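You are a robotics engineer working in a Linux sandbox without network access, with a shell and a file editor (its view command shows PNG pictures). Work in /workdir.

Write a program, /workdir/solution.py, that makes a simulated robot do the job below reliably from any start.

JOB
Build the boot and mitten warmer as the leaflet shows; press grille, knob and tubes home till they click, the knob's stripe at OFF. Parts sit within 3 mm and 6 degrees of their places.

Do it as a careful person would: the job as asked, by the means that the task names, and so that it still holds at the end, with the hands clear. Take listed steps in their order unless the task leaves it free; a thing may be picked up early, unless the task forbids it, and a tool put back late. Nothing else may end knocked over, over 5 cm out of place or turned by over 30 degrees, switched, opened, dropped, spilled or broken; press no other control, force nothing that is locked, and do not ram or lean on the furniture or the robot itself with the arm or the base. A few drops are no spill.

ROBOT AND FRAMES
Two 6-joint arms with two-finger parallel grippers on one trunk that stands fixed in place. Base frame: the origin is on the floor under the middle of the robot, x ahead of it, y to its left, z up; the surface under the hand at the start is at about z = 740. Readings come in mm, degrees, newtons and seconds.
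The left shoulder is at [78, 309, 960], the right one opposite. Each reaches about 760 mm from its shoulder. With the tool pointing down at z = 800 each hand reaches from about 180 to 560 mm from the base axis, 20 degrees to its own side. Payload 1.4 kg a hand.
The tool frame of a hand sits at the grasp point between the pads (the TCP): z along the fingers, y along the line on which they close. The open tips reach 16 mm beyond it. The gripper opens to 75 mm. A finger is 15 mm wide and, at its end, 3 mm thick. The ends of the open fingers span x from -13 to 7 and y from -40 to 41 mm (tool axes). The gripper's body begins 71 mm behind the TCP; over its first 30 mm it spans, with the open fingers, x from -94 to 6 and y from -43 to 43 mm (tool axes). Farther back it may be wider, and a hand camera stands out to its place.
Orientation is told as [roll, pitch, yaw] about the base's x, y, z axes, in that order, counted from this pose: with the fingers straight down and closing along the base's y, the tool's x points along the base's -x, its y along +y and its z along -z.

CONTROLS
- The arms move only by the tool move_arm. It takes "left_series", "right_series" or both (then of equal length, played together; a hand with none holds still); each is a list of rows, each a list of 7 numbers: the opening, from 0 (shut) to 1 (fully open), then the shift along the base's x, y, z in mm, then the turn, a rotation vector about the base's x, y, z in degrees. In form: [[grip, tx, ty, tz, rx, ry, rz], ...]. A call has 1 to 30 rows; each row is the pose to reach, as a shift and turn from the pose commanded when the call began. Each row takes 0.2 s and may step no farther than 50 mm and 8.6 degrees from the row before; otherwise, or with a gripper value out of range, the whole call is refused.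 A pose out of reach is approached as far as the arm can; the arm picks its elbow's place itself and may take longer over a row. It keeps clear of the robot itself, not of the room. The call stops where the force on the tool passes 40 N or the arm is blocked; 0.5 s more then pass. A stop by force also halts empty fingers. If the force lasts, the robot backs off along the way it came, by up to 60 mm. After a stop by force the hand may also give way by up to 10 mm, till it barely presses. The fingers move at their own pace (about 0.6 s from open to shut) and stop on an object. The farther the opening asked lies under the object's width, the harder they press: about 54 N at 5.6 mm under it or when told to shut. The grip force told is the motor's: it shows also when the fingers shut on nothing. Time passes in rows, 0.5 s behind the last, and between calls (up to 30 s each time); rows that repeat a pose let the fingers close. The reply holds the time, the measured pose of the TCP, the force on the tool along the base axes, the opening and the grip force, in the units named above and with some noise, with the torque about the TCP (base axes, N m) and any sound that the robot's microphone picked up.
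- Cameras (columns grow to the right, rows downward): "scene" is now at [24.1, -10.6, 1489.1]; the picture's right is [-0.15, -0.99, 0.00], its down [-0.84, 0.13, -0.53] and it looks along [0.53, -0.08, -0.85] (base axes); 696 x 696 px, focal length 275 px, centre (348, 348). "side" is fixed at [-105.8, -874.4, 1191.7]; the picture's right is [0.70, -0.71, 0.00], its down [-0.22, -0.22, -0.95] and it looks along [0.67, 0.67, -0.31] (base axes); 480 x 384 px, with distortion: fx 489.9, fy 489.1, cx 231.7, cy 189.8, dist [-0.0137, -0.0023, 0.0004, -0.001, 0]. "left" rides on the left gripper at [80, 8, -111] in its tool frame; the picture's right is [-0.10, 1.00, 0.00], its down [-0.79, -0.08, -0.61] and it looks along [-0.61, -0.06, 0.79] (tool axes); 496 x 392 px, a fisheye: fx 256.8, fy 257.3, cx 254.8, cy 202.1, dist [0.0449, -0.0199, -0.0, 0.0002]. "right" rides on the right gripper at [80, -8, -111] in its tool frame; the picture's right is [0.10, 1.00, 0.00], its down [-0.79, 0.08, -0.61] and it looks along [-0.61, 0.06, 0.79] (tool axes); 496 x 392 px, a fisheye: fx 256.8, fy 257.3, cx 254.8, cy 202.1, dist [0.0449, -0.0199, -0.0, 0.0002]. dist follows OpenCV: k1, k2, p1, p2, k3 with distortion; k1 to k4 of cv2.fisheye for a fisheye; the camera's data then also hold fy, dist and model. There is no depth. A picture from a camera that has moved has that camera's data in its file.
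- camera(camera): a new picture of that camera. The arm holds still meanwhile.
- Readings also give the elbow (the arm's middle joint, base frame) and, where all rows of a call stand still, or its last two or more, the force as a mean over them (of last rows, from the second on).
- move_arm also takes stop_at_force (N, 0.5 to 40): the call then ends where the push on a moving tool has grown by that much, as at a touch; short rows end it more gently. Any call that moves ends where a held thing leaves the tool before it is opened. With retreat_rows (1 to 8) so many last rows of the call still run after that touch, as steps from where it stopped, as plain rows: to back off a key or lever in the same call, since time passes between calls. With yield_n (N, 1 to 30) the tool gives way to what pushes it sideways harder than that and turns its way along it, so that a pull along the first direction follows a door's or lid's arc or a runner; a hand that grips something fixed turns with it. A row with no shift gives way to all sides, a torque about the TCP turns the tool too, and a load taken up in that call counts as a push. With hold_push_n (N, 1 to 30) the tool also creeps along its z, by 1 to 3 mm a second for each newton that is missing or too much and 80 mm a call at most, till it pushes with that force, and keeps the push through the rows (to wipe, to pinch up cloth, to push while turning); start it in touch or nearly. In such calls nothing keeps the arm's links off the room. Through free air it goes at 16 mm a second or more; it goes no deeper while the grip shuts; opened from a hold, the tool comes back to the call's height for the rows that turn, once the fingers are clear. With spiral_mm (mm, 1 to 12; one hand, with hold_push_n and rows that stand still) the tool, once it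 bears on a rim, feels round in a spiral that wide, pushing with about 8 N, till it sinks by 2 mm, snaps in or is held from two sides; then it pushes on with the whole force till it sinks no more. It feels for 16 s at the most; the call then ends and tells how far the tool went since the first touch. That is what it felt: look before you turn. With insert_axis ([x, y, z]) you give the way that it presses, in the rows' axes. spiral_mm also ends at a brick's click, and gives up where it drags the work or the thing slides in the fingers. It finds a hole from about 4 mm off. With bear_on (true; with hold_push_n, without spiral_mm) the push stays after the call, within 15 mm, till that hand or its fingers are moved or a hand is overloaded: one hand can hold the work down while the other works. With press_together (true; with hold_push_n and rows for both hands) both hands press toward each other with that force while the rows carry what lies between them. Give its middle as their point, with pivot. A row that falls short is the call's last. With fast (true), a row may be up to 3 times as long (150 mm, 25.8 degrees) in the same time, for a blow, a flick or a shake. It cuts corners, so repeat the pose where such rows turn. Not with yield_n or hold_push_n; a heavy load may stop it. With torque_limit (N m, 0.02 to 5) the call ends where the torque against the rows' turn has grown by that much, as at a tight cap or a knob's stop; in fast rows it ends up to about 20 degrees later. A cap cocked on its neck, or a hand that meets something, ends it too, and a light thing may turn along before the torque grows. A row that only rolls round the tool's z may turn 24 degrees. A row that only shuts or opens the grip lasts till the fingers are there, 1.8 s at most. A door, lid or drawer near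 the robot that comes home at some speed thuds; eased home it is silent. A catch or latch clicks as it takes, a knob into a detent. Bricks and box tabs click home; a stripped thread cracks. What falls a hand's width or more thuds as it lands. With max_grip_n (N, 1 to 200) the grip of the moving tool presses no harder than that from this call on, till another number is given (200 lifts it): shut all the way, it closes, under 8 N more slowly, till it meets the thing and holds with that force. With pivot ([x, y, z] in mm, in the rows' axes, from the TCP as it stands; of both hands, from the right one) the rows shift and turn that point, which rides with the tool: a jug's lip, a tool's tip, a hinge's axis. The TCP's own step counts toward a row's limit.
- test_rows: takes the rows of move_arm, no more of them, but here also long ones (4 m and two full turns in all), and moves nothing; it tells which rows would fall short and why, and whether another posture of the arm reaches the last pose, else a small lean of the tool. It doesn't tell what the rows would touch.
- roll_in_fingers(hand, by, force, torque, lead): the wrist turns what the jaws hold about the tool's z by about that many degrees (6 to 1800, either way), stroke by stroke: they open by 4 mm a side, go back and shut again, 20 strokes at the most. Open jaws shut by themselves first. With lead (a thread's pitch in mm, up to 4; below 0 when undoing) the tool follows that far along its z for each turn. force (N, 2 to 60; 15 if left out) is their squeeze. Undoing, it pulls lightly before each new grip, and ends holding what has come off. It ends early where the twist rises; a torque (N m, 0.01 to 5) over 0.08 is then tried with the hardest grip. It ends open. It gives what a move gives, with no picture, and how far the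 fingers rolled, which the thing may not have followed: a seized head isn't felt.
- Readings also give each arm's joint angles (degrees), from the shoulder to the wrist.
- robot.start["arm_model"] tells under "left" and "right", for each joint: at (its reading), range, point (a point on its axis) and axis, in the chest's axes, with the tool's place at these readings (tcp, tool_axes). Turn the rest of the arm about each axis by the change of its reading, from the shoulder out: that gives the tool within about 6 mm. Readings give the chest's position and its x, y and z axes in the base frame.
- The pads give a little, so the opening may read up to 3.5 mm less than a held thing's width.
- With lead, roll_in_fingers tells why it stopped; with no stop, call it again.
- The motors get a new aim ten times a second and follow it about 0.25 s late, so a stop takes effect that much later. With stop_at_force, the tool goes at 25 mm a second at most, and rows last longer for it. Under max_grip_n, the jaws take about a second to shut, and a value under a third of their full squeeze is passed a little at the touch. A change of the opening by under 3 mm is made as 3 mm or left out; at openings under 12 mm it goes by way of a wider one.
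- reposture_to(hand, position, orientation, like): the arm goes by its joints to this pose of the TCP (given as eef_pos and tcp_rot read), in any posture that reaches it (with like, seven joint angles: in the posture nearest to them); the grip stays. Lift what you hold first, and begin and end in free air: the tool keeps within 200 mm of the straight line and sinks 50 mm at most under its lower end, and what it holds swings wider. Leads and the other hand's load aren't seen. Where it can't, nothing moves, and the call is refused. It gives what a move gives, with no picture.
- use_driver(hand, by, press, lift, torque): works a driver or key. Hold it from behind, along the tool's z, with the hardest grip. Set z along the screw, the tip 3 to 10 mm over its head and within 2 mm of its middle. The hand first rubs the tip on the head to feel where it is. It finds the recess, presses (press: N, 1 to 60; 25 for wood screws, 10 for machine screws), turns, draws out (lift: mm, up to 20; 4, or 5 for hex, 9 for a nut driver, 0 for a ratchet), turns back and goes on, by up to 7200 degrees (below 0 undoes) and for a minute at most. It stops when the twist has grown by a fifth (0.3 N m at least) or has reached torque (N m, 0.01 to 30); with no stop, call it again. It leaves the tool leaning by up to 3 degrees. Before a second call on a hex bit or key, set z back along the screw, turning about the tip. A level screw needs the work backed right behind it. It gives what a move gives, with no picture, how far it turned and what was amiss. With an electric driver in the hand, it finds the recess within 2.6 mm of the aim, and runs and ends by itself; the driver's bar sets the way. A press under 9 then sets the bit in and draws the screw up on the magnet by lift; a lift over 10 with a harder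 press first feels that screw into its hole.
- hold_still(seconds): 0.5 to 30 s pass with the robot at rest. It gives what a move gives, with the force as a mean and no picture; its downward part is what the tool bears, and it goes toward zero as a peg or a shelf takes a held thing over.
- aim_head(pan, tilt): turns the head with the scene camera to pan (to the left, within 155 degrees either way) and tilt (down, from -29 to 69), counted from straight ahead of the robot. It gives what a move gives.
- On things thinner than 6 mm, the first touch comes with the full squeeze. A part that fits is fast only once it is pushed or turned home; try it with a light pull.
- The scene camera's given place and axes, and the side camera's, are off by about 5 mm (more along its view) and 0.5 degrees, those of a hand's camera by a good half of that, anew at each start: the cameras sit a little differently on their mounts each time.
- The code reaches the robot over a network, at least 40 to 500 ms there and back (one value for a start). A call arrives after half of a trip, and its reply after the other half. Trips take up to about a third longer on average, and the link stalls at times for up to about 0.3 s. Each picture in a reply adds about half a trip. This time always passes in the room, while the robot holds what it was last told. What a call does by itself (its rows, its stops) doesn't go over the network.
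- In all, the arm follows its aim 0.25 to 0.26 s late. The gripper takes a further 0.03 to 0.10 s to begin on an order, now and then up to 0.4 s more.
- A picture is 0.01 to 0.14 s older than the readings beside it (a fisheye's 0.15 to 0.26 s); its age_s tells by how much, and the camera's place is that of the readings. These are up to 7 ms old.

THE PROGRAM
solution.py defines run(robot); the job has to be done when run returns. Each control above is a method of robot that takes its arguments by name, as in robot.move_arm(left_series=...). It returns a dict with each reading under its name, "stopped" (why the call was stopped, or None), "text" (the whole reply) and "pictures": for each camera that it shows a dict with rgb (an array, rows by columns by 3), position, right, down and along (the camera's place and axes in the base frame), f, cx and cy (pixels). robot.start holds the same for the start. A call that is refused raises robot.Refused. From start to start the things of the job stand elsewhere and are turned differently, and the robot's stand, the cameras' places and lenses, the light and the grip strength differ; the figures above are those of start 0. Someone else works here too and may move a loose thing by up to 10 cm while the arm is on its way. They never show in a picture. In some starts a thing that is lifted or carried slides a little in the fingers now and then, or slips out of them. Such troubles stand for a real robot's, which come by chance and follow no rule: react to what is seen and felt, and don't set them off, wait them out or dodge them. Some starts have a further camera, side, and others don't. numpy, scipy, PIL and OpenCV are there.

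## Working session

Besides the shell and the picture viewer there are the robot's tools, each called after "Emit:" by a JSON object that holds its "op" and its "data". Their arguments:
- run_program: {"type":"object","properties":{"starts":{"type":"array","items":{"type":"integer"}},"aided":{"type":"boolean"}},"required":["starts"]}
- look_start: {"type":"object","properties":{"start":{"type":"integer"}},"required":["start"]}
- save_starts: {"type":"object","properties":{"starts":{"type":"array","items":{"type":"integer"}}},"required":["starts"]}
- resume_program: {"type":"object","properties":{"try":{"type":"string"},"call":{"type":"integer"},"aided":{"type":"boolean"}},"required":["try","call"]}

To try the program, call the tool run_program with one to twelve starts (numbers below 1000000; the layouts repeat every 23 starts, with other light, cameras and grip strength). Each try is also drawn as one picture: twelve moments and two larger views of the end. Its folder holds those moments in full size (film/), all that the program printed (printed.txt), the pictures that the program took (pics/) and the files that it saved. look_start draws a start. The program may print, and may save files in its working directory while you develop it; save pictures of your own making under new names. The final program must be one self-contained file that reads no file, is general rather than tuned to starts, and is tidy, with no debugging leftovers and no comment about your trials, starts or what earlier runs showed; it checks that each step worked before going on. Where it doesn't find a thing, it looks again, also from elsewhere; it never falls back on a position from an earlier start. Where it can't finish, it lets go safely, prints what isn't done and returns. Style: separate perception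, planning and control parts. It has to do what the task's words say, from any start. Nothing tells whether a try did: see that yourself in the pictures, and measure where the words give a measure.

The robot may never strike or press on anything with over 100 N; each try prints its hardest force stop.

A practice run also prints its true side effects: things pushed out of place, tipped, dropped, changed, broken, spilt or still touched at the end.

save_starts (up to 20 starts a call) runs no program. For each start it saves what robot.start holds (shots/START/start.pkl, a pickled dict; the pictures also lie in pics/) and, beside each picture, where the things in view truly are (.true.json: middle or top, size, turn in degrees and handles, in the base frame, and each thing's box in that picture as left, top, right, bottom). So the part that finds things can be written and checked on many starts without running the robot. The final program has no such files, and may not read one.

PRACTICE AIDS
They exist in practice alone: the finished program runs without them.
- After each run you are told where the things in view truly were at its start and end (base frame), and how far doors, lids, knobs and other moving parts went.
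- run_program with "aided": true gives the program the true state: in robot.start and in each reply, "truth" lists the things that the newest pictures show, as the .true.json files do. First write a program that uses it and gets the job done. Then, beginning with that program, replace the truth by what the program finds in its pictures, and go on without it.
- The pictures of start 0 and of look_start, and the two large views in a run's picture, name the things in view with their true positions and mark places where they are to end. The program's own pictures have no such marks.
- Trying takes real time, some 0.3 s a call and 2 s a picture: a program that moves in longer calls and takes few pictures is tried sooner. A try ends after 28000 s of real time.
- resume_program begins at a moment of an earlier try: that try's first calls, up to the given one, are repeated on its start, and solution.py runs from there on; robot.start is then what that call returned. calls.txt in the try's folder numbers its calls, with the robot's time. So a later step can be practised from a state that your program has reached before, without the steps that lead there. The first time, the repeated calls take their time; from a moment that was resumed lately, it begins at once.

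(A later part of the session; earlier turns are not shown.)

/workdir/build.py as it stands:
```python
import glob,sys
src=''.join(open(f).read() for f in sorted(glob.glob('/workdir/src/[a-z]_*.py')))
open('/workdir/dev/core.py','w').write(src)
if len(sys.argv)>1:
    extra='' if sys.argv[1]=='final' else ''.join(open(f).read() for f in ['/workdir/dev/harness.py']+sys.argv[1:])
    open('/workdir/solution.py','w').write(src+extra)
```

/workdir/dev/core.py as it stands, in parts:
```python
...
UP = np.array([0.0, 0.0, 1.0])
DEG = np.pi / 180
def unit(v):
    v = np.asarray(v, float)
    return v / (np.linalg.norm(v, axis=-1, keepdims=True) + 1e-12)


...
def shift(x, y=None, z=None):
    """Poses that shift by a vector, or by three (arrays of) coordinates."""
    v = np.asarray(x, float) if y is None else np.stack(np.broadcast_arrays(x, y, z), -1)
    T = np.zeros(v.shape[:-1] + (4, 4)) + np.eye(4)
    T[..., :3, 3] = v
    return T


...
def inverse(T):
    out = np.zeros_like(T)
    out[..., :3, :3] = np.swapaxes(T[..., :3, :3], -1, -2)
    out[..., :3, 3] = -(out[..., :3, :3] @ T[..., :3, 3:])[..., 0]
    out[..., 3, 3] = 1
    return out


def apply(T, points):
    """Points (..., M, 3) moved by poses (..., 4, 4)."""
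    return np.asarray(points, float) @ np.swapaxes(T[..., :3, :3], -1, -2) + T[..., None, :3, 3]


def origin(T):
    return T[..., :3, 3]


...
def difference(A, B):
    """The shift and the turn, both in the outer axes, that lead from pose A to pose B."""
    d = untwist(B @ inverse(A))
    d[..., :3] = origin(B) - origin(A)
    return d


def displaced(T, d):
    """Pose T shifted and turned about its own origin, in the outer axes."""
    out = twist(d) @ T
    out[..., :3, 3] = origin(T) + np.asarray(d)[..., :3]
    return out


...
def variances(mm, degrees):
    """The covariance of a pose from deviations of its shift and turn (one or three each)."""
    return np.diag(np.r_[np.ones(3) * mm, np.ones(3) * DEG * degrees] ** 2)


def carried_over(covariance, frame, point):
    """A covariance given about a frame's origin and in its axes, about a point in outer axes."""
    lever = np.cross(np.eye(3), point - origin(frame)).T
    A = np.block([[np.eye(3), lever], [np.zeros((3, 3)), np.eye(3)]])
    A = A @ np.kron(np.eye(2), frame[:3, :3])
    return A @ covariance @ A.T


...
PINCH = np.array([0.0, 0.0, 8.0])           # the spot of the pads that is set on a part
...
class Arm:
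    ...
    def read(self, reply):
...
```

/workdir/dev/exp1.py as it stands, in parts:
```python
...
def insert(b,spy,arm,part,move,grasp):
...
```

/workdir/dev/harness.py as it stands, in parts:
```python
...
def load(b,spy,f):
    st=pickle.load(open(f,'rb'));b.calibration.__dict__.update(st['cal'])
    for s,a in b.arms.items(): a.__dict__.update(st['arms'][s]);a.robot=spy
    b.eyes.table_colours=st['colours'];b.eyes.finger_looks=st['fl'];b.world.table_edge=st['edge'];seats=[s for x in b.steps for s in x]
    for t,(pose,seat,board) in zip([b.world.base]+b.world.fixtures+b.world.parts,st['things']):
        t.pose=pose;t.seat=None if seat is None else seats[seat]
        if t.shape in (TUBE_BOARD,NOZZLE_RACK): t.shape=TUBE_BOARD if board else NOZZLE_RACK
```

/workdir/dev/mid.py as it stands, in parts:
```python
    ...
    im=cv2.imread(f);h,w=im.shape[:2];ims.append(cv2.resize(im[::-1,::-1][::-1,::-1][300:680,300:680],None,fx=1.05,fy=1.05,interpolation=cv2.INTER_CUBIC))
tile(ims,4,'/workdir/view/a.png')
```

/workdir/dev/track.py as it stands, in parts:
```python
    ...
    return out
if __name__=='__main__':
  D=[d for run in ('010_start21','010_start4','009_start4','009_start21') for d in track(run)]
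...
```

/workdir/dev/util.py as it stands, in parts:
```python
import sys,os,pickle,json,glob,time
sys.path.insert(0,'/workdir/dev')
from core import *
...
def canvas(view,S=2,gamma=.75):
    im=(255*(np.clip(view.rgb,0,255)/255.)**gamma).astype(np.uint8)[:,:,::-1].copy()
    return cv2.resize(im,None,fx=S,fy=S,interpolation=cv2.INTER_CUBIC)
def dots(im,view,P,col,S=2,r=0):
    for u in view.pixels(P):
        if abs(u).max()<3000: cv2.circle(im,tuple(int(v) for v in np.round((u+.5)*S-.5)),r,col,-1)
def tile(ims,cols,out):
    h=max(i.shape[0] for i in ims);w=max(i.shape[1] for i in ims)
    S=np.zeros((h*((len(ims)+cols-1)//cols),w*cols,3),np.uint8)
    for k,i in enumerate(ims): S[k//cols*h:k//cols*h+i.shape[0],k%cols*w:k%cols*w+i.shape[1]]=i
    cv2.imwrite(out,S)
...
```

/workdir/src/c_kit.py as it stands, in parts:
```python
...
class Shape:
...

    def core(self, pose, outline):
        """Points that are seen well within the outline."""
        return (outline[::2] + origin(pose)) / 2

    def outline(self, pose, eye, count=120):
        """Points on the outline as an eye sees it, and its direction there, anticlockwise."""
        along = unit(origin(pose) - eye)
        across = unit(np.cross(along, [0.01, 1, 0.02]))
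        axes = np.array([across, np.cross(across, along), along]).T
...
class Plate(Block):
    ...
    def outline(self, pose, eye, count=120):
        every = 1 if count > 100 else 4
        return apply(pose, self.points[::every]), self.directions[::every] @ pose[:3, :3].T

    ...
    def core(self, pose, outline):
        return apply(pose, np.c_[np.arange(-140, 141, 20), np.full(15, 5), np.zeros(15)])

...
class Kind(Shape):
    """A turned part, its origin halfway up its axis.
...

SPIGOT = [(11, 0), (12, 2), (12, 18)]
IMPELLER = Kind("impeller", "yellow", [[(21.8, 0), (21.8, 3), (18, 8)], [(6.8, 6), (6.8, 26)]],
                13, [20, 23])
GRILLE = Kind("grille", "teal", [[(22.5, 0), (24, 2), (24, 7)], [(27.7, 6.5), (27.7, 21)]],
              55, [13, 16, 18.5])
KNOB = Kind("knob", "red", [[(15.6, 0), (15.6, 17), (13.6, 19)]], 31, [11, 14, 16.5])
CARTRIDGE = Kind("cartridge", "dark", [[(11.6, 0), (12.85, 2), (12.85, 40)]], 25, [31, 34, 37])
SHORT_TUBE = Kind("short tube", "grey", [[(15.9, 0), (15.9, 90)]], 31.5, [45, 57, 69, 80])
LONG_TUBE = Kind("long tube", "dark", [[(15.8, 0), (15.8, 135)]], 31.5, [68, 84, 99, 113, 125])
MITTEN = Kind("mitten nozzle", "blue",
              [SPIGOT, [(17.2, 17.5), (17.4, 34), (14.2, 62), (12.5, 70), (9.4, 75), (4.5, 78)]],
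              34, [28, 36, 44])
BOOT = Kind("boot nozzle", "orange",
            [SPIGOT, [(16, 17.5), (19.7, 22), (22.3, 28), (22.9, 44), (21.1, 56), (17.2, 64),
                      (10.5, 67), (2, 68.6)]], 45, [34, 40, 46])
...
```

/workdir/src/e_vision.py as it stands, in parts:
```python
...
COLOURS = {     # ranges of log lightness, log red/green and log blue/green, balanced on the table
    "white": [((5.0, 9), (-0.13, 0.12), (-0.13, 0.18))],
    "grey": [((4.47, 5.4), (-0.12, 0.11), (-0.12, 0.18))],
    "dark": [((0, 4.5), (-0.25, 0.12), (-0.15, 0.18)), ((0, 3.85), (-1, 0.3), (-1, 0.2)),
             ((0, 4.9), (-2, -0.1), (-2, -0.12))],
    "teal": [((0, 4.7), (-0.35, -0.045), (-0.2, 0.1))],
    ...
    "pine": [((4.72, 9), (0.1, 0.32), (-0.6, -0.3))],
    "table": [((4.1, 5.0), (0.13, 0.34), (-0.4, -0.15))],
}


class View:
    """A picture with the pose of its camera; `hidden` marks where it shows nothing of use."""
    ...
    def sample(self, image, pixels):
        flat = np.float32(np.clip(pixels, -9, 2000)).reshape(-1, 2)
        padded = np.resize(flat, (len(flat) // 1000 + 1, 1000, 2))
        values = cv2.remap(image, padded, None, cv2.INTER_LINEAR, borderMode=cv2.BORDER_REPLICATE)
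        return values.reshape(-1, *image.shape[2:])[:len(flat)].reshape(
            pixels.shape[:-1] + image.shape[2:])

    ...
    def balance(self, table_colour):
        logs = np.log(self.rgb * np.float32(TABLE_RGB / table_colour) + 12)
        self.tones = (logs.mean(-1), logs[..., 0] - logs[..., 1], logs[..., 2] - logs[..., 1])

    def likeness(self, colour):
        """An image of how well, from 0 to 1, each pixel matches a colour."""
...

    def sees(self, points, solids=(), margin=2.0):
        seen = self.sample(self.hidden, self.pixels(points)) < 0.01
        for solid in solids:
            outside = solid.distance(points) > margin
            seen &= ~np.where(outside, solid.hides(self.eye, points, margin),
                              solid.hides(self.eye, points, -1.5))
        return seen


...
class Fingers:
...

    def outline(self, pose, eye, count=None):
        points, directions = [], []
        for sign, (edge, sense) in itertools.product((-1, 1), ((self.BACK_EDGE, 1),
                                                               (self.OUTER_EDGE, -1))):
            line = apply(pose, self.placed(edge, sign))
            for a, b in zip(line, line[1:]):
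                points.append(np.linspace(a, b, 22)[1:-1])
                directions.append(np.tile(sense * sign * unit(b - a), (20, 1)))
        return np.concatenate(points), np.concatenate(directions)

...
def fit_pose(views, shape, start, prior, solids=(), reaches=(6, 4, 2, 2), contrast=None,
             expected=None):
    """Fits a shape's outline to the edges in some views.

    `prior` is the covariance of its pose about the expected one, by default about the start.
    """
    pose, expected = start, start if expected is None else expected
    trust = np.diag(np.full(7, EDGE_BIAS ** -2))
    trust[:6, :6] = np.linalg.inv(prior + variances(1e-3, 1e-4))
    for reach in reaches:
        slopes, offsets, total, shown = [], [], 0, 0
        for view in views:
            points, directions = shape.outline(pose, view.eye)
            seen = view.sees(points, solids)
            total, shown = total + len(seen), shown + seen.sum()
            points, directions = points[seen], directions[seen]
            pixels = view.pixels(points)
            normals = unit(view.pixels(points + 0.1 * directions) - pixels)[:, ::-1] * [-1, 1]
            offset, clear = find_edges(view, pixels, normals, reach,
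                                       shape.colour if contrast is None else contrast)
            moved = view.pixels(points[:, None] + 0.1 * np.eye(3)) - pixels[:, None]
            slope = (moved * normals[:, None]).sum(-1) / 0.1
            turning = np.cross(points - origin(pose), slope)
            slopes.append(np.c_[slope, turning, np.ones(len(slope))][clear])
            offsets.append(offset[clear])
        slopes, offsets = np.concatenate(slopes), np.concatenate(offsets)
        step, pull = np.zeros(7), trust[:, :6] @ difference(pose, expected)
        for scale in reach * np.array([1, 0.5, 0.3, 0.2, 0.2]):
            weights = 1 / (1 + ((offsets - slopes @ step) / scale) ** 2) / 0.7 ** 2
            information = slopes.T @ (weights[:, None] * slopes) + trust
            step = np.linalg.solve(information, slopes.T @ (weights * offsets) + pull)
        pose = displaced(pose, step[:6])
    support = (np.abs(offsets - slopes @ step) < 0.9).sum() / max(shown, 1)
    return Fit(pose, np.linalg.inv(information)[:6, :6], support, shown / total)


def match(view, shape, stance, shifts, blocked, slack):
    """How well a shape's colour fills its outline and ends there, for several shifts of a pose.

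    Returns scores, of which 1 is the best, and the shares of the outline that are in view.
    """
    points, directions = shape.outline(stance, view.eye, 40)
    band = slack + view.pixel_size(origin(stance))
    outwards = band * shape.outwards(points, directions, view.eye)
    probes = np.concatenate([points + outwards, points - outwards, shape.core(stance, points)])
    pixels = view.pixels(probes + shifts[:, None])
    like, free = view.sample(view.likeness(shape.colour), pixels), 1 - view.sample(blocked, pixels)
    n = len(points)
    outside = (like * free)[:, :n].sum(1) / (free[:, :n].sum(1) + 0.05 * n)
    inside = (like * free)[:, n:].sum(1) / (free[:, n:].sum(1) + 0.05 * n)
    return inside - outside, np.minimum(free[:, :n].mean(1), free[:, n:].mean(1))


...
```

```bash
cd /workdir && python - <<'E'
s=open('src/c_kit.py').read()
s=s.replace('''    def core(self, pose, outline):
        """Points that are seen well within the outline."""
        return (outline[::2] + origin(pose)) / 2
''','''    def core(self, pose, outline):
        """Points that are seen well within the outline."""
        return (outline[::2] + origin(pose)) / 2

    def contours(self, pose, eye):
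        """Like the outline, with any edges that show within it."""
        return self.outline(pose, eye)
''')
s=s.replace('''SPIGOT = [''','''class Tube(Kind):
    BORE = 13.0

    def __init__(self, name, colour, length, holds):
        super().__init__(name, colour, [[(15.8, 0), (15.8, length)]], 31.5, holds)

    def contours(self, pose, eye):
        """The outline, the near mouth, and what shows of the far mouth through it."""
        points, directions = self.outline(pose, eye)
        eye = apply(inverse(pose), [eye])[0]
        if abs(eye[2]) < self.length / 2 + 0.25 * np.hypot(eye[0], eye[1]):
            return points, directions
        sense = np.sign(eye[2])
        angles = np.arange(0, 360, 6) * DEG
        spokes = np.c_[np.cos(angles), np.sin(angles), 0 * angles]
        near, far = (self.BORE * spokes + end * self.length / 2 * UP for end in (sense, -sense))
        through = far + (eye - far) * self.length / (abs(eye[2]) + self.length / 2)
        shown = np.hypot(through[:, 0], through[:, 1]) < self.BORE - 1.5
        round_it = sense * np.cross(spokes, UP) @ pose[:3, :3].T
        return (np.concatenate([points, apply(pose, near), apply(pose, far[shown])]),
                np.concatenate([directions, round_it, round_it[shown]]))


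SPIGOT = [''')
s=s.replace('Kind("short tube", "grey", [[(15.9, 0), (15.9, 90)]], 31.5, [45, 57, 69, 80])','Tube("short tube", "grey", 90, [45, 57, 69, 80])')
s=s.replace('Kind("long tube", "dark", [[(15.8, 0), (15.8, 135)]], 31.5, [68, 84, 99, 113, 125])','Tube("long tube", "dark", 135, [68, 84, 99, 113, 125])')
open('src/c_kit.py','w').write(s)
s=open('src/e_vision.py').read()
s=s.replace('''    def outline(self, pose, eye, count=None):
        points, directions = [], []
        for sign''','''    def contours(self, pose, eye):
        points, directions = [], []
        for sign''')
s=s.replace('''    def sees(self, points''','''    def trace(self, shape, pose, solids):
        """The points of a shape's contours that are in view, their pixels, their outward
        normals in the picture, and their share of all."""
        points, directions = shape.contours(pose, self.eye)
        seen = self.sees(points, solids)
        points, pixels = points[seen], self.pixels(points[seen])
        normals = unit(self.pixels(points + 0.1 * directions[seen]) - pixels)[:, ::-1] * [-1, 1]
        return points, pixels, normals, seen.mean()

    def sees(self, points''')
s=s.replace('''        slopes, offsets, total, shown = [], [], 0, 0
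        for view in views:
            points, directions = shape.outline(pose, view.eye)
            seen = view.sees(points, solids)
            total, shown = total + len(seen), shown + seen.sum()
            points, directions = points[seen], directions[seen]
            pixels = view.pixels(points)
            normals = unit(view.pixels(points + 0.1 * directions) - pixels)[:, ::-1] * [-1, 1]
''','''        slopes, offsets, shown, visible = [], [], 0, 0
        for view in views:
            points, pixels, normals, share = view.trace(shape, pose, solids)
            shown, visible = shown + len(points), visible + share / len(views)
''').replace('support, shown / total)','support, visible)')
s=s.replace('''def match(view''','''def edge_scores(view, shape, pose, changes, solids):
    """How well a shape's contours lie on edges after each of many small changes to its pose."""
    points, _, normals, _ = view.trace(shape, pose, solids)
    pixels = view.pixels(apply(displaced(pose, changes) @ inverse(pose), points[::2]))
    inner, outer = pixels - 1.7 * normals[::2], pixels + 1.7 * normals[::2]
    a, b = view.sample(view.rgb, inner), view.sample(view.rgb, outer)
    steps = np.minimum(np.linalg.norm(a - b, axis=-1) / (0.1 * (a + b).mean(-1) + 16), 1)
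    like = view.likeness(shape.colour)
    steps *= 0.7 + 0.3 * (view.sample(like, inner) - view.sample(like, outer))
    return (steps * (1 - view.sample(np.maximum(view.hidden, view.rims), pixels))).sum(1)


def fit_widely(views, shape, start, prior, solids=()):
    """Like `fit_pose`, from the most promising of many poses that the prior allows."""
    values, vectors = np.linalg.eigh(prior)
    draws = np.random.default_rng(0).normal(size=(2500, 6))
    changes = draws * np.sqrt(values.clip(0)) @ vectors.T
    scores = sum(edge_scores(view, shape, start, changes, solids) for view in views)
    starts = [start] + list(displaced(start, changes[np.argsort(-scores)[:5]]))
    fits = [fit_pose(views, shape, pose, prior, solids, (3, 2, 2), expected=start) for pose in starts]
    trust = np.linalg.inv(prior + variances(0.5, 0.5))

    def merit(fit):
        change = difference(start, fit.pose)
        return fit.support - 0.008 * change @ trust @ change

    return max(fits, key=merit)


def match(view''')
open('src/e_vision.py','w').write(s)
E
python build.py; cat > /tmp/hf.py <<'E'
import sys;sys.path.insert(0,'/workdir/dev')
from util import *
np.set_printoptions(precision=1)
K={k.name:k for k in (IMPELLER,GRILLE,SHORT_TUBE,LONG_TUBE,KNOB,CARTRIDGE,MITTEN,BOOT)}
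def mkview(d):
    v=View.__new__(View);v.__dict__.update(d);v.rgb=np.float32(v.rgb);v.hidden=np.float32(v.hidden);v.rims=np.float32(v.rims);v.balance(v.tc);return v
def cases(kind,names):
    for f in sorted(glob.glob('/workdir/cases/*.pkl')):
        for c in pickle.load(open(f,'rb')):
            if c[0]==kind and any(n in c[2] for n in names): yield (os.path.basename(f)[:-4],)+c[1:]
def pic(v,k,poses,half=62,S=2):
    im=canvas(v,S)
    for T,col in zip(poses,((0,0,255),(0,255,0))): dots(im,v,k.contours(T,v.eye)[0],col,S)
    P=k.outline(poses[-1],v.eye)[0];u=v.pixels(P);c=((u.min(0)+u.max(0))/2).astype(int).clip(0,[495,391])
    return cv2.copyMakeBorder(im,half*S,half*S,half*S,half*S,0)[c[1]*S:(c[1]+2*half)*S,c[0]*S:(c[0]+2*half)*S][::-1,::-1].copy()
if __name__=='__main__':
    ims=[];t=time.time()
    for run,n,name,d,pose,tool in cases('held',sys.argv[1:]):
        v=mkview(d);k=K[name]
        prior=carried_over(variances((6,.6,6),(.7,5,.7)),tool@shift(PINCH),origin(pose))
        f=fit_widely([v],k,pose,prior);g=inverse(tool)@f.pose
        print(len(ims),run,n,name,'sup %.2f'%f.support,'in tool',origin(g),'axis %.1f %.1f'%(np.degrees(np.arctan2(g[0,2],-g[2,2])),np.degrees(g[1,2])),'sd',np.sqrt(np.diag(f.covariance))*[1,1,1,57,57,57])
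        im=pic(v,k,[pose,f.pose]);cv2.putText(im,str(len(ims)),(3,14),0,.5,(0,255,255));ims.append(im)
    print(time.time()-t);tile(ims,6,'/workdir/view/a.png')
E
python /tmp/hf.py tube
```

```text
0 011_start21 364 short tube sup 0.65 in tool [-33.3   0.2  27. ] axis 61.2 -0.9 sd [0.1 0.2 0.6 0.3 0.2 0.7]
1 011_start21 365 short tube sup 0.65 in tool [-33.3   0.2  27. ] axis 61.2 -0.9 sd [0.1 0.2 0.7 0.3 0.2 0.7]
2 011_start21 381 short tube sup 0.69 in tool [-33.2   0.1  26.8] axis 61.5 -0.7 sd [0.1 0.2 0.5 0.2 0.2 0.7]
3 011_start21 397 short tube sup 0.62 in tool [-33.7   0.2  27.6] axis 61.3 -0.7 sd [0.3 0.3 0.6 0.3 0.3 0.7]
4 011_start21 413 short tube sup 0.73 in tool [-33.4  -0.4  26.6] axis 62.0 0.0 sd [0.1 0.2 0.5 0.2 0.2 0.7]
5 011_start21 443 short tube sup 0.83 in tool [-13.5   0.3  22.7] axis 41.8 0.6 sd [0.1 0.1 0.4 0.2 0.1 0.7]
6 011_start21 444 short tube sup 0.81 in tool [-13.5   0.3  22.7] axis 41.8 0.6 sd [0.1 0.1 0.4 0.2 0.1 0.7]
7 011_start21 578 long tube sup 0.71 in tool [-40.6   0.4  51.7] axis 41.8 -0.4 sd [0.1 0.1 0.6 0.1 0.2 0.7]
8 011_start21 579 long tube sup 0.90 in tool [-34.9   0.4  44.9] axis 41.9 -0.5 sd [0.1 0.1 0.5 0.1 0.1 0.7]
9 011_start21 595 long tube sup 0.67 in tool [-41.6  -0.4  52.6] axis 42.3 -0.9 sd [0.2 0.1 0.7 0.1 0.1 0.7]
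10 011_start21 611 long tube sup 0.50 in tool [-53.7  -1.8  72.5] axis 46.1 -0.7 sd [0.2 0.2 2.2 0.3 0.2 0.7]
11 011_start21 627 long tube sup 0.51 in tool [-51.3  -1.9  68.9] axis 45.7 -0.8 sd [0.2 0.3 1.5 0.2 0.2 0.7]
12 011_start21 659 long tube sup 0.97 in tool [50.8  0.8 12.9] axis -88.4 -0.8 sd [0.8 1.1 1.6 0.9 0.8 0.1]
13 011_start21 683 long tube sup 0.77 in tool [-22.8   0.2  35.5] axis 43.1 0.2 sd [0.2 0.1 0.4 0.1 0.1 0.7]
14 011_start21 684 long tube sup 0.73 in tool [-20.6   0.1  31.1] axis 42.5 0.0 sd [0.2 0.1 0.4 0.1 0.1 0.7]
15 011_start4 355 short tube sup 0.83 in tool [-23.5   0.4  34. ] axis 42.1 -1.0 sd [0.1 0.1 0.6 0.1 0.1 0.7]
16 011_start4 356 short tube sup 0.77 in tool [-24.4   0.3  35.3] axis 42.5 -1.1 sd [0.1 0.1 0.6 0.2 0.1 0.7]
17 011_start4 372 short tube sup 0.71 in tool [-24.1   0.3  34.7] axis 42.6 -0.9 sd [0.1 0.1 0.7 0.1 0.2 0.7]
18 011_start4 388 short tube sup 0.77 in tool [-25.    0.4  36.3] axis 42.6 -0.7 sd [0.1 0.1 0.6 0.2 0.1 0.7]
19 011_start4 404 short tube sup 0.73 in tool [-24.1   0.1  34.9] axis 42.6 -0.5 sd [0.1 0.1 0.6 0.2 0.1 0.7]
20 011_start4 435 short tube sup 0.82 in tool [15.7 -0.7  6. ] axis -71.7 1.5 sd [0.1 1.  0.2 1.  0.3 0.7]
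21 011_start4 436 short tube sup 0.82 in tool [15.7 -0.6  5.9] axis -71.7 1.6 sd [0.1 1.  0.2 1.1 0.2 0.7]
22 014_start21 14 short tube sup 0.66 in tool [-13.5  -0.5  27.5] axis 37.2 0.5 sd [0.2 0.3 0.4 0.4 0.2 0.7]
23 014_start21 51 short tube sup 0.71 in tool [-15.5   0.6  23.9] axis 42.4 -0.8 sd [0.1 0.2 0.4 0.2 0.2 0.7]
24 014_start21 151 long tube sup 0.64 in tool [-11.   -0.2  13.3] axis 46.8 0.2 sd [0.4 0.5 0.3 0.4 0.4 0.7]
25 014_start21 174 long tube sup 0.63 in tool [-10.4  -0.2  13.4] axis 46.3 0.2 sd [0.4 0.5 0.3 0.4 0.4 0.7]
26 014_start21 183 long tube sup 0.67 in tool [-6.   0.1 14.6] axis 41.6 0.2 sd [0.1 0.1 0.3 0.1 0.1 0.7]
1.4444537162780762
```

View /workdir/view/a.png

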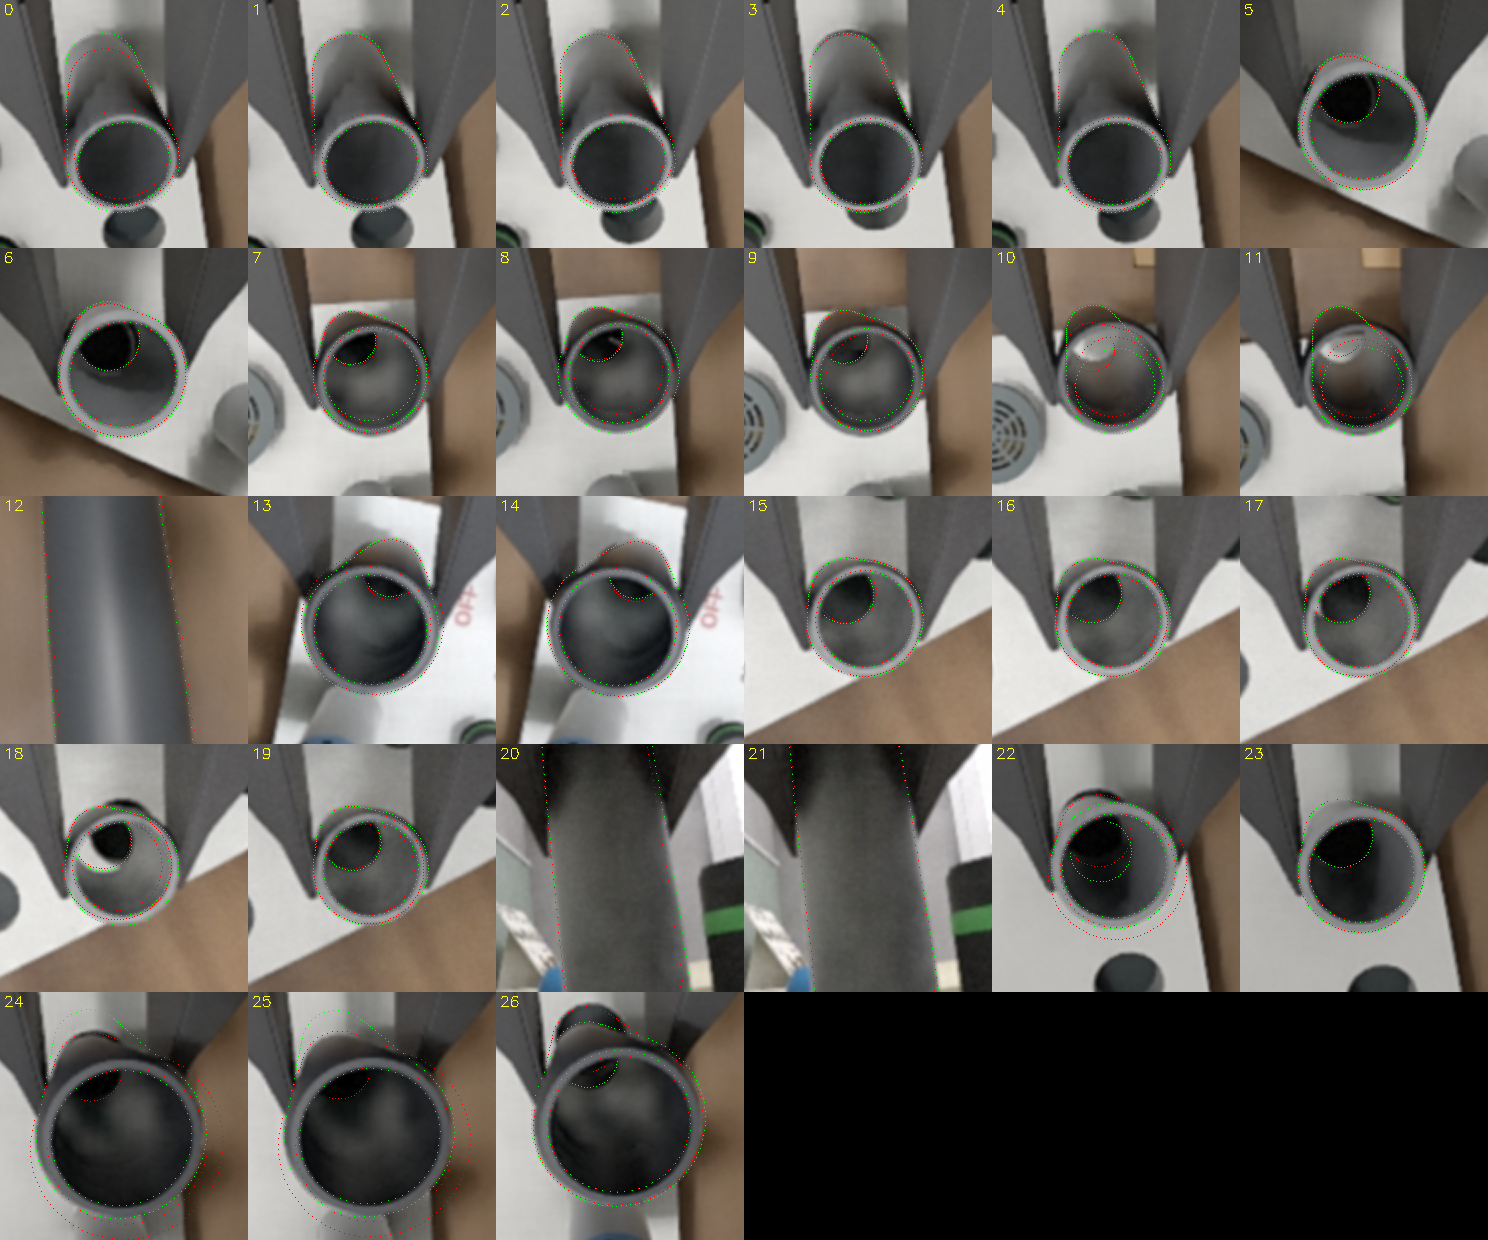

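```bash
cd /workdir && python - <<'E'
s=open('src/e_vision.py').read()
a=s.index('def fit_widely');b=s.index('def match(view')
s=s[:a]+'''def fit_widely(views, shape, start, prior, solids=()):
    """Like `fit_pose`, from the most promising of many poses that the prior allows."""
    random = np.random.default_rng(0)
    values, vectors = np.linalg.eigh(prior)
    scale = (vectors * np.sqrt(values.clip(0))).T
    draws, starts = np.zeros((1, 6)), [start]
    for scatter, count in ((1.2, 2400), (0.3, 1200), (0.1, 600)):
        draws = np.resize(draws, (count, 6)) + scatter * random.normal(size=(count, 6))
        scores = sum(edge_scores(view, shape, start, draws @ scale, solids) for view in views)
        draws = draws[np.argsort(-scores)[:count // 30]]
        starts += list(displaced(start, draws[:2] @ scale))
    fits = [fit_pose(views, shape, pose, prior, solids, (3, 2, 2), expected=start) for pose in starts]
    trust = np.linalg.inv(prior + variances(0.5, 0.5))

    def merit(fit):
        change = difference(start, fit.pose)
        return fit.support - 0.008 * change @ trust @ change

    return max(fits, key=merit)


'''+s[b:]
open('src/e_vision.py','w').write(s)
E
python build.py; python /tmp/hf.py tube | cut -c1-90
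```

```text
0 011_start21 364 short tube sup 0.66 in tool [-33.5   0.1  27.2] axis 61.2 -0.9 sd [0.1 0
1 011_start21 365 short tube sup 0.65 in tool [-33.4   0.2  27. ] axis 61.2 -0.9 sd [0.1 0
2 011_start21 381 short tube sup 0.69 in tool [-33.2   0.1  26.8] axis 61.5 -0.7 sd [0.1 0
3 011_start21 397 short tube sup 0.65 in tool [-33.7  -0.7  27.4] axis 61.5 0.5 sd [0.2 0.
4 011_start21 413 short tube sup 0.74 in tool [-33.4  -0.4  26.6] axis 62.0 0.0 sd [0.1 0.
5 011_start21 443 short tube sup 0.83 in tool [-13.5   0.3  22.7] axis 41.8 0.6 sd [0.1 0.
6 011_start21 444 short tube sup 0.81 in tool [-13.5   0.3  22.7] axis 41.8 0.6 sd [0.1 0.
7 011_start21 578 long tube sup 0.72 in tool [-40.6   0.4  51.7] axis 41.8 -0.5 sd [0.1 0.
8 011_start21 579 long tube sup 0.92 in tool [-34.9   0.5  44.8] axis 41.9 -0.5 sd [0.1 0.
9 011_start21 595 long tube sup 0.62 in tool [-40.5  -1.   52. ] axis 42.4 -1.3 sd [0.2 0.
10 011_start21 611 long tube sup 0.51 in tool [-51.1  -2.   65.7] axis 44.2 -0.0 sd [0.2 0
11 011_start21 627 long tube sup 0.50 in tool [-51.3  -1.9  68.9] axis 45.7 -0.9 sd [0.2 0
12 011_start21 659 long tube sup 0.97 in tool [50.8  0.8 12.9] axis -88.4 -0.8 sd [0.8 1.1
13 011_start21 683 long tube sup 0.73 in tool [-20.7   0.1  31.1] axis 42.6 0.0 sd [0.2 0.
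14 011_start21 684 long tube sup 0.73 in tool [-20.6   0.1  31.1] axis 42.5 0.0 sd [0.2 0.
15 011_start4 355 short tube sup 0.77 in tool [-24.4   0.4  35.4] axis 42.4 -1.1 sd [0.1 0
16 011_start4 356 short tube sup 0.77 in tool [-24.6   0.3  35.7] axis 42.5 -1.0 sd [0.1 0
17 011_start4 372 short tube sup 0.71 in tool [-24.1   0.3  34.7] axis 42.6 -0.9 sd [0.1 0
18 011_start4 388 short tube sup 0.78 in tool [-24.9   0.4  36.2] axis 42.6 -0.7 sd [0.1 0
19 011_start4 404 short tube sup 0.74 in tool [-24.2   0.1  34.9] axis 42.6 -0.5 sd [0.1 0
20 011_start4 435 short tube sup 0.71 in tool [13.2 -0.8  7.1] axis -75.1 1.2 sd [0.1 2.  
21 011_start4 436 short tube sup 0.73 in tool [13.6 -0.7  7. ] axis -74.8 1.3 sd [0.1 2.  
22 014_start21 14 short tube sup 0.67 in tool [-13.5  -0.5  27.6] axis 37.1 0.5 sd [0.1 0.
23 014_start21 51 short tube sup 0.71 in tool [-15.5   0.6  23.9] axis 42.4 -0.8 sd [0.1 0
24 014_start21 151 long tube sup 0.68 in tool [-7.7 -0.3 17.7] axis 42.2 0.3 sd [0.2 0.1 0
25 014_start21 174 long tube sup 0.64 in tool [-10.1  -0.1  13.8] axis 45.9 0.1 sd [0.4 0.
26 014_start21 183 long tube sup 0.64 in tool [-6.2  0.  15. ] axis 41.4 0.2 sd [0.1 0.1 0
1.9325900077819824
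```

```bash
cd /workdir && python - <<'E'
s=open('src/e_vision.py').read()
s=s.replace('''    "table": [((4.1, 5.0), (0.13, 0.34), (-0.4, -0.15))],
}
''','''    "table": [((4.1, 5.0), (0.13, 0.34), (-0.4, -0.15))],
}
COLOURS["drab"] = COLOURS["grey"] + COLOURS["dark"] + COLOURS["teal"]
SHADES = {"grey": "drab", "dark": "drab", "teal": "drab"}       # what their edges may look like
''')
s=s.replace('''shape.colour if contrast is None else contrast)''','''SHADES.get(shape.colour, shape.colour) if contrast is None
                                       else contrast)''')
s=s.replace('''    like = view.likeness(shape.colour)
    steps *=''','''    like = view.likeness(SHADES.get(shape.colour, shape.colour))
    steps *=''')
open('src/e_vision.py','w').write(s)
E
python build.py; python /tmp/hf.py tube | cut -c1-84
```

```text
0 011_start21 364 short tube sup 0.65 in tool [-30.3   0.5  22.6] axis 59.6 -1.0 sd 
1 011_start21 365 short tube sup 0.64 in tool [-30.1   0.5  22.5] axis 59.5 -1.1 sd 
2 011_start21 381 short tube sup 0.70 in tool [-33.2  -0.1  26.5] axis 61.7 -0.5 sd 
3 011_start21 397 short tube sup 0.60 in tool [-33.7   0.1  27.5] axis 61.4 -0.6 sd 
4 011_start21 413 short tube sup 0.73 in tool [-33.4  -0.4  26.6] axis 62.0 0.0 sd [
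5 011_start21 443 short tube sup 0.82 in tool [-13.4   0.3  22.6] axis 41.8 0.6 sd [
6 011_start21 444 short tube sup 0.81 in tool [-13.5   0.3  22.7] axis 41.8 0.6 sd [
7 011_start21 578 long tube sup 0.86 in tool [-34.8   0.5  44.6] axis 41.9 -0.5 sd [
8 011_start21 579 long tube sup 0.86 in tool [-37.9   0.1  49.7] axis 42.4 -0.5 sd [
9 011_start21 595 long tube sup 0.84 in tool [-38.2  -0.   49.7] axis 42.6 -0.6 sd [
10 011_start21 611 long tube sup 0.54 in tool [-50.1  -1.6  67. ] axis 45.4 -0.6 sd 
11 011_start21 627 long tube sup 0.51 in tool [-50.3  -1.9  67.5] axis 45.4 -0.8 sd 
12 011_start21 659 long tube sup 0.97 in tool [50.8  0.8 12.9] axis -88.4 -0.8 sd [0
13 011_start21 683 long tube sup 0.73 in tool [-20.6   0.1  31.1] axis 42.6 0.0 sd [
14 011_start21 684 long tube sup 0.72 in tool [-20.6   0.1  31.1] axis 42.5 0.0 sd [
15 011_start4 355 short tube sup 0.84 in tool [-23.4   0.4  33.9] axis 42.1 -1.0 sd 
16 011_start4 356 short tube sup 0.82 in tool [-23.5   0.4  34. ] axis 42.1 -1.1 sd 
17 011_start4 372 short tube sup 0.75 in tool [-23.    0.3  33.3] axis 42.3 -0.9 sd 
18 011_start4 388 short tube sup 0.77 in tool [-25.    0.4  36.4] axis 42.6 -0.7 sd 
19 011_start4 404 short tube sup 0.77 in tool [-23.3   0.2  33.7] axis 42.3 -0.5 sd 
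20 011_start4 435 short tube sup 0.85 in tool [15.7 -0.7  5.9] axis -71.8 1.5 sd [0.
21 011_start4 436 short tube sup 0.84 in tool [15.7 -0.7  6. ] axis -71.7 1.6 sd [0.
22 014_start21 14 short tube sup 0.66 in tool [-13.2  -0.4  27.8] axis 36.7 0.4 sd [
23 014_start21 51 short tube sup 0.72 in tool [-15.5   0.6  23.9] axis 42.4 -0.8 sd 
24 014_start21 151 long tube sup 0.66 in tool [-9.6  0.  15.2] axis 44.8 0.0 sd [0.3
25 014_start21 174 long tube sup 0.66 in tool [-10.5  -0.1  13.4] axis 46.4 0.1 sd [
26 014_start21 183 long tube sup 0.75 in tool [-7.  -0.4 17.1] axis 42.1 0.3 sd [0.2
1.9584975242614746
```

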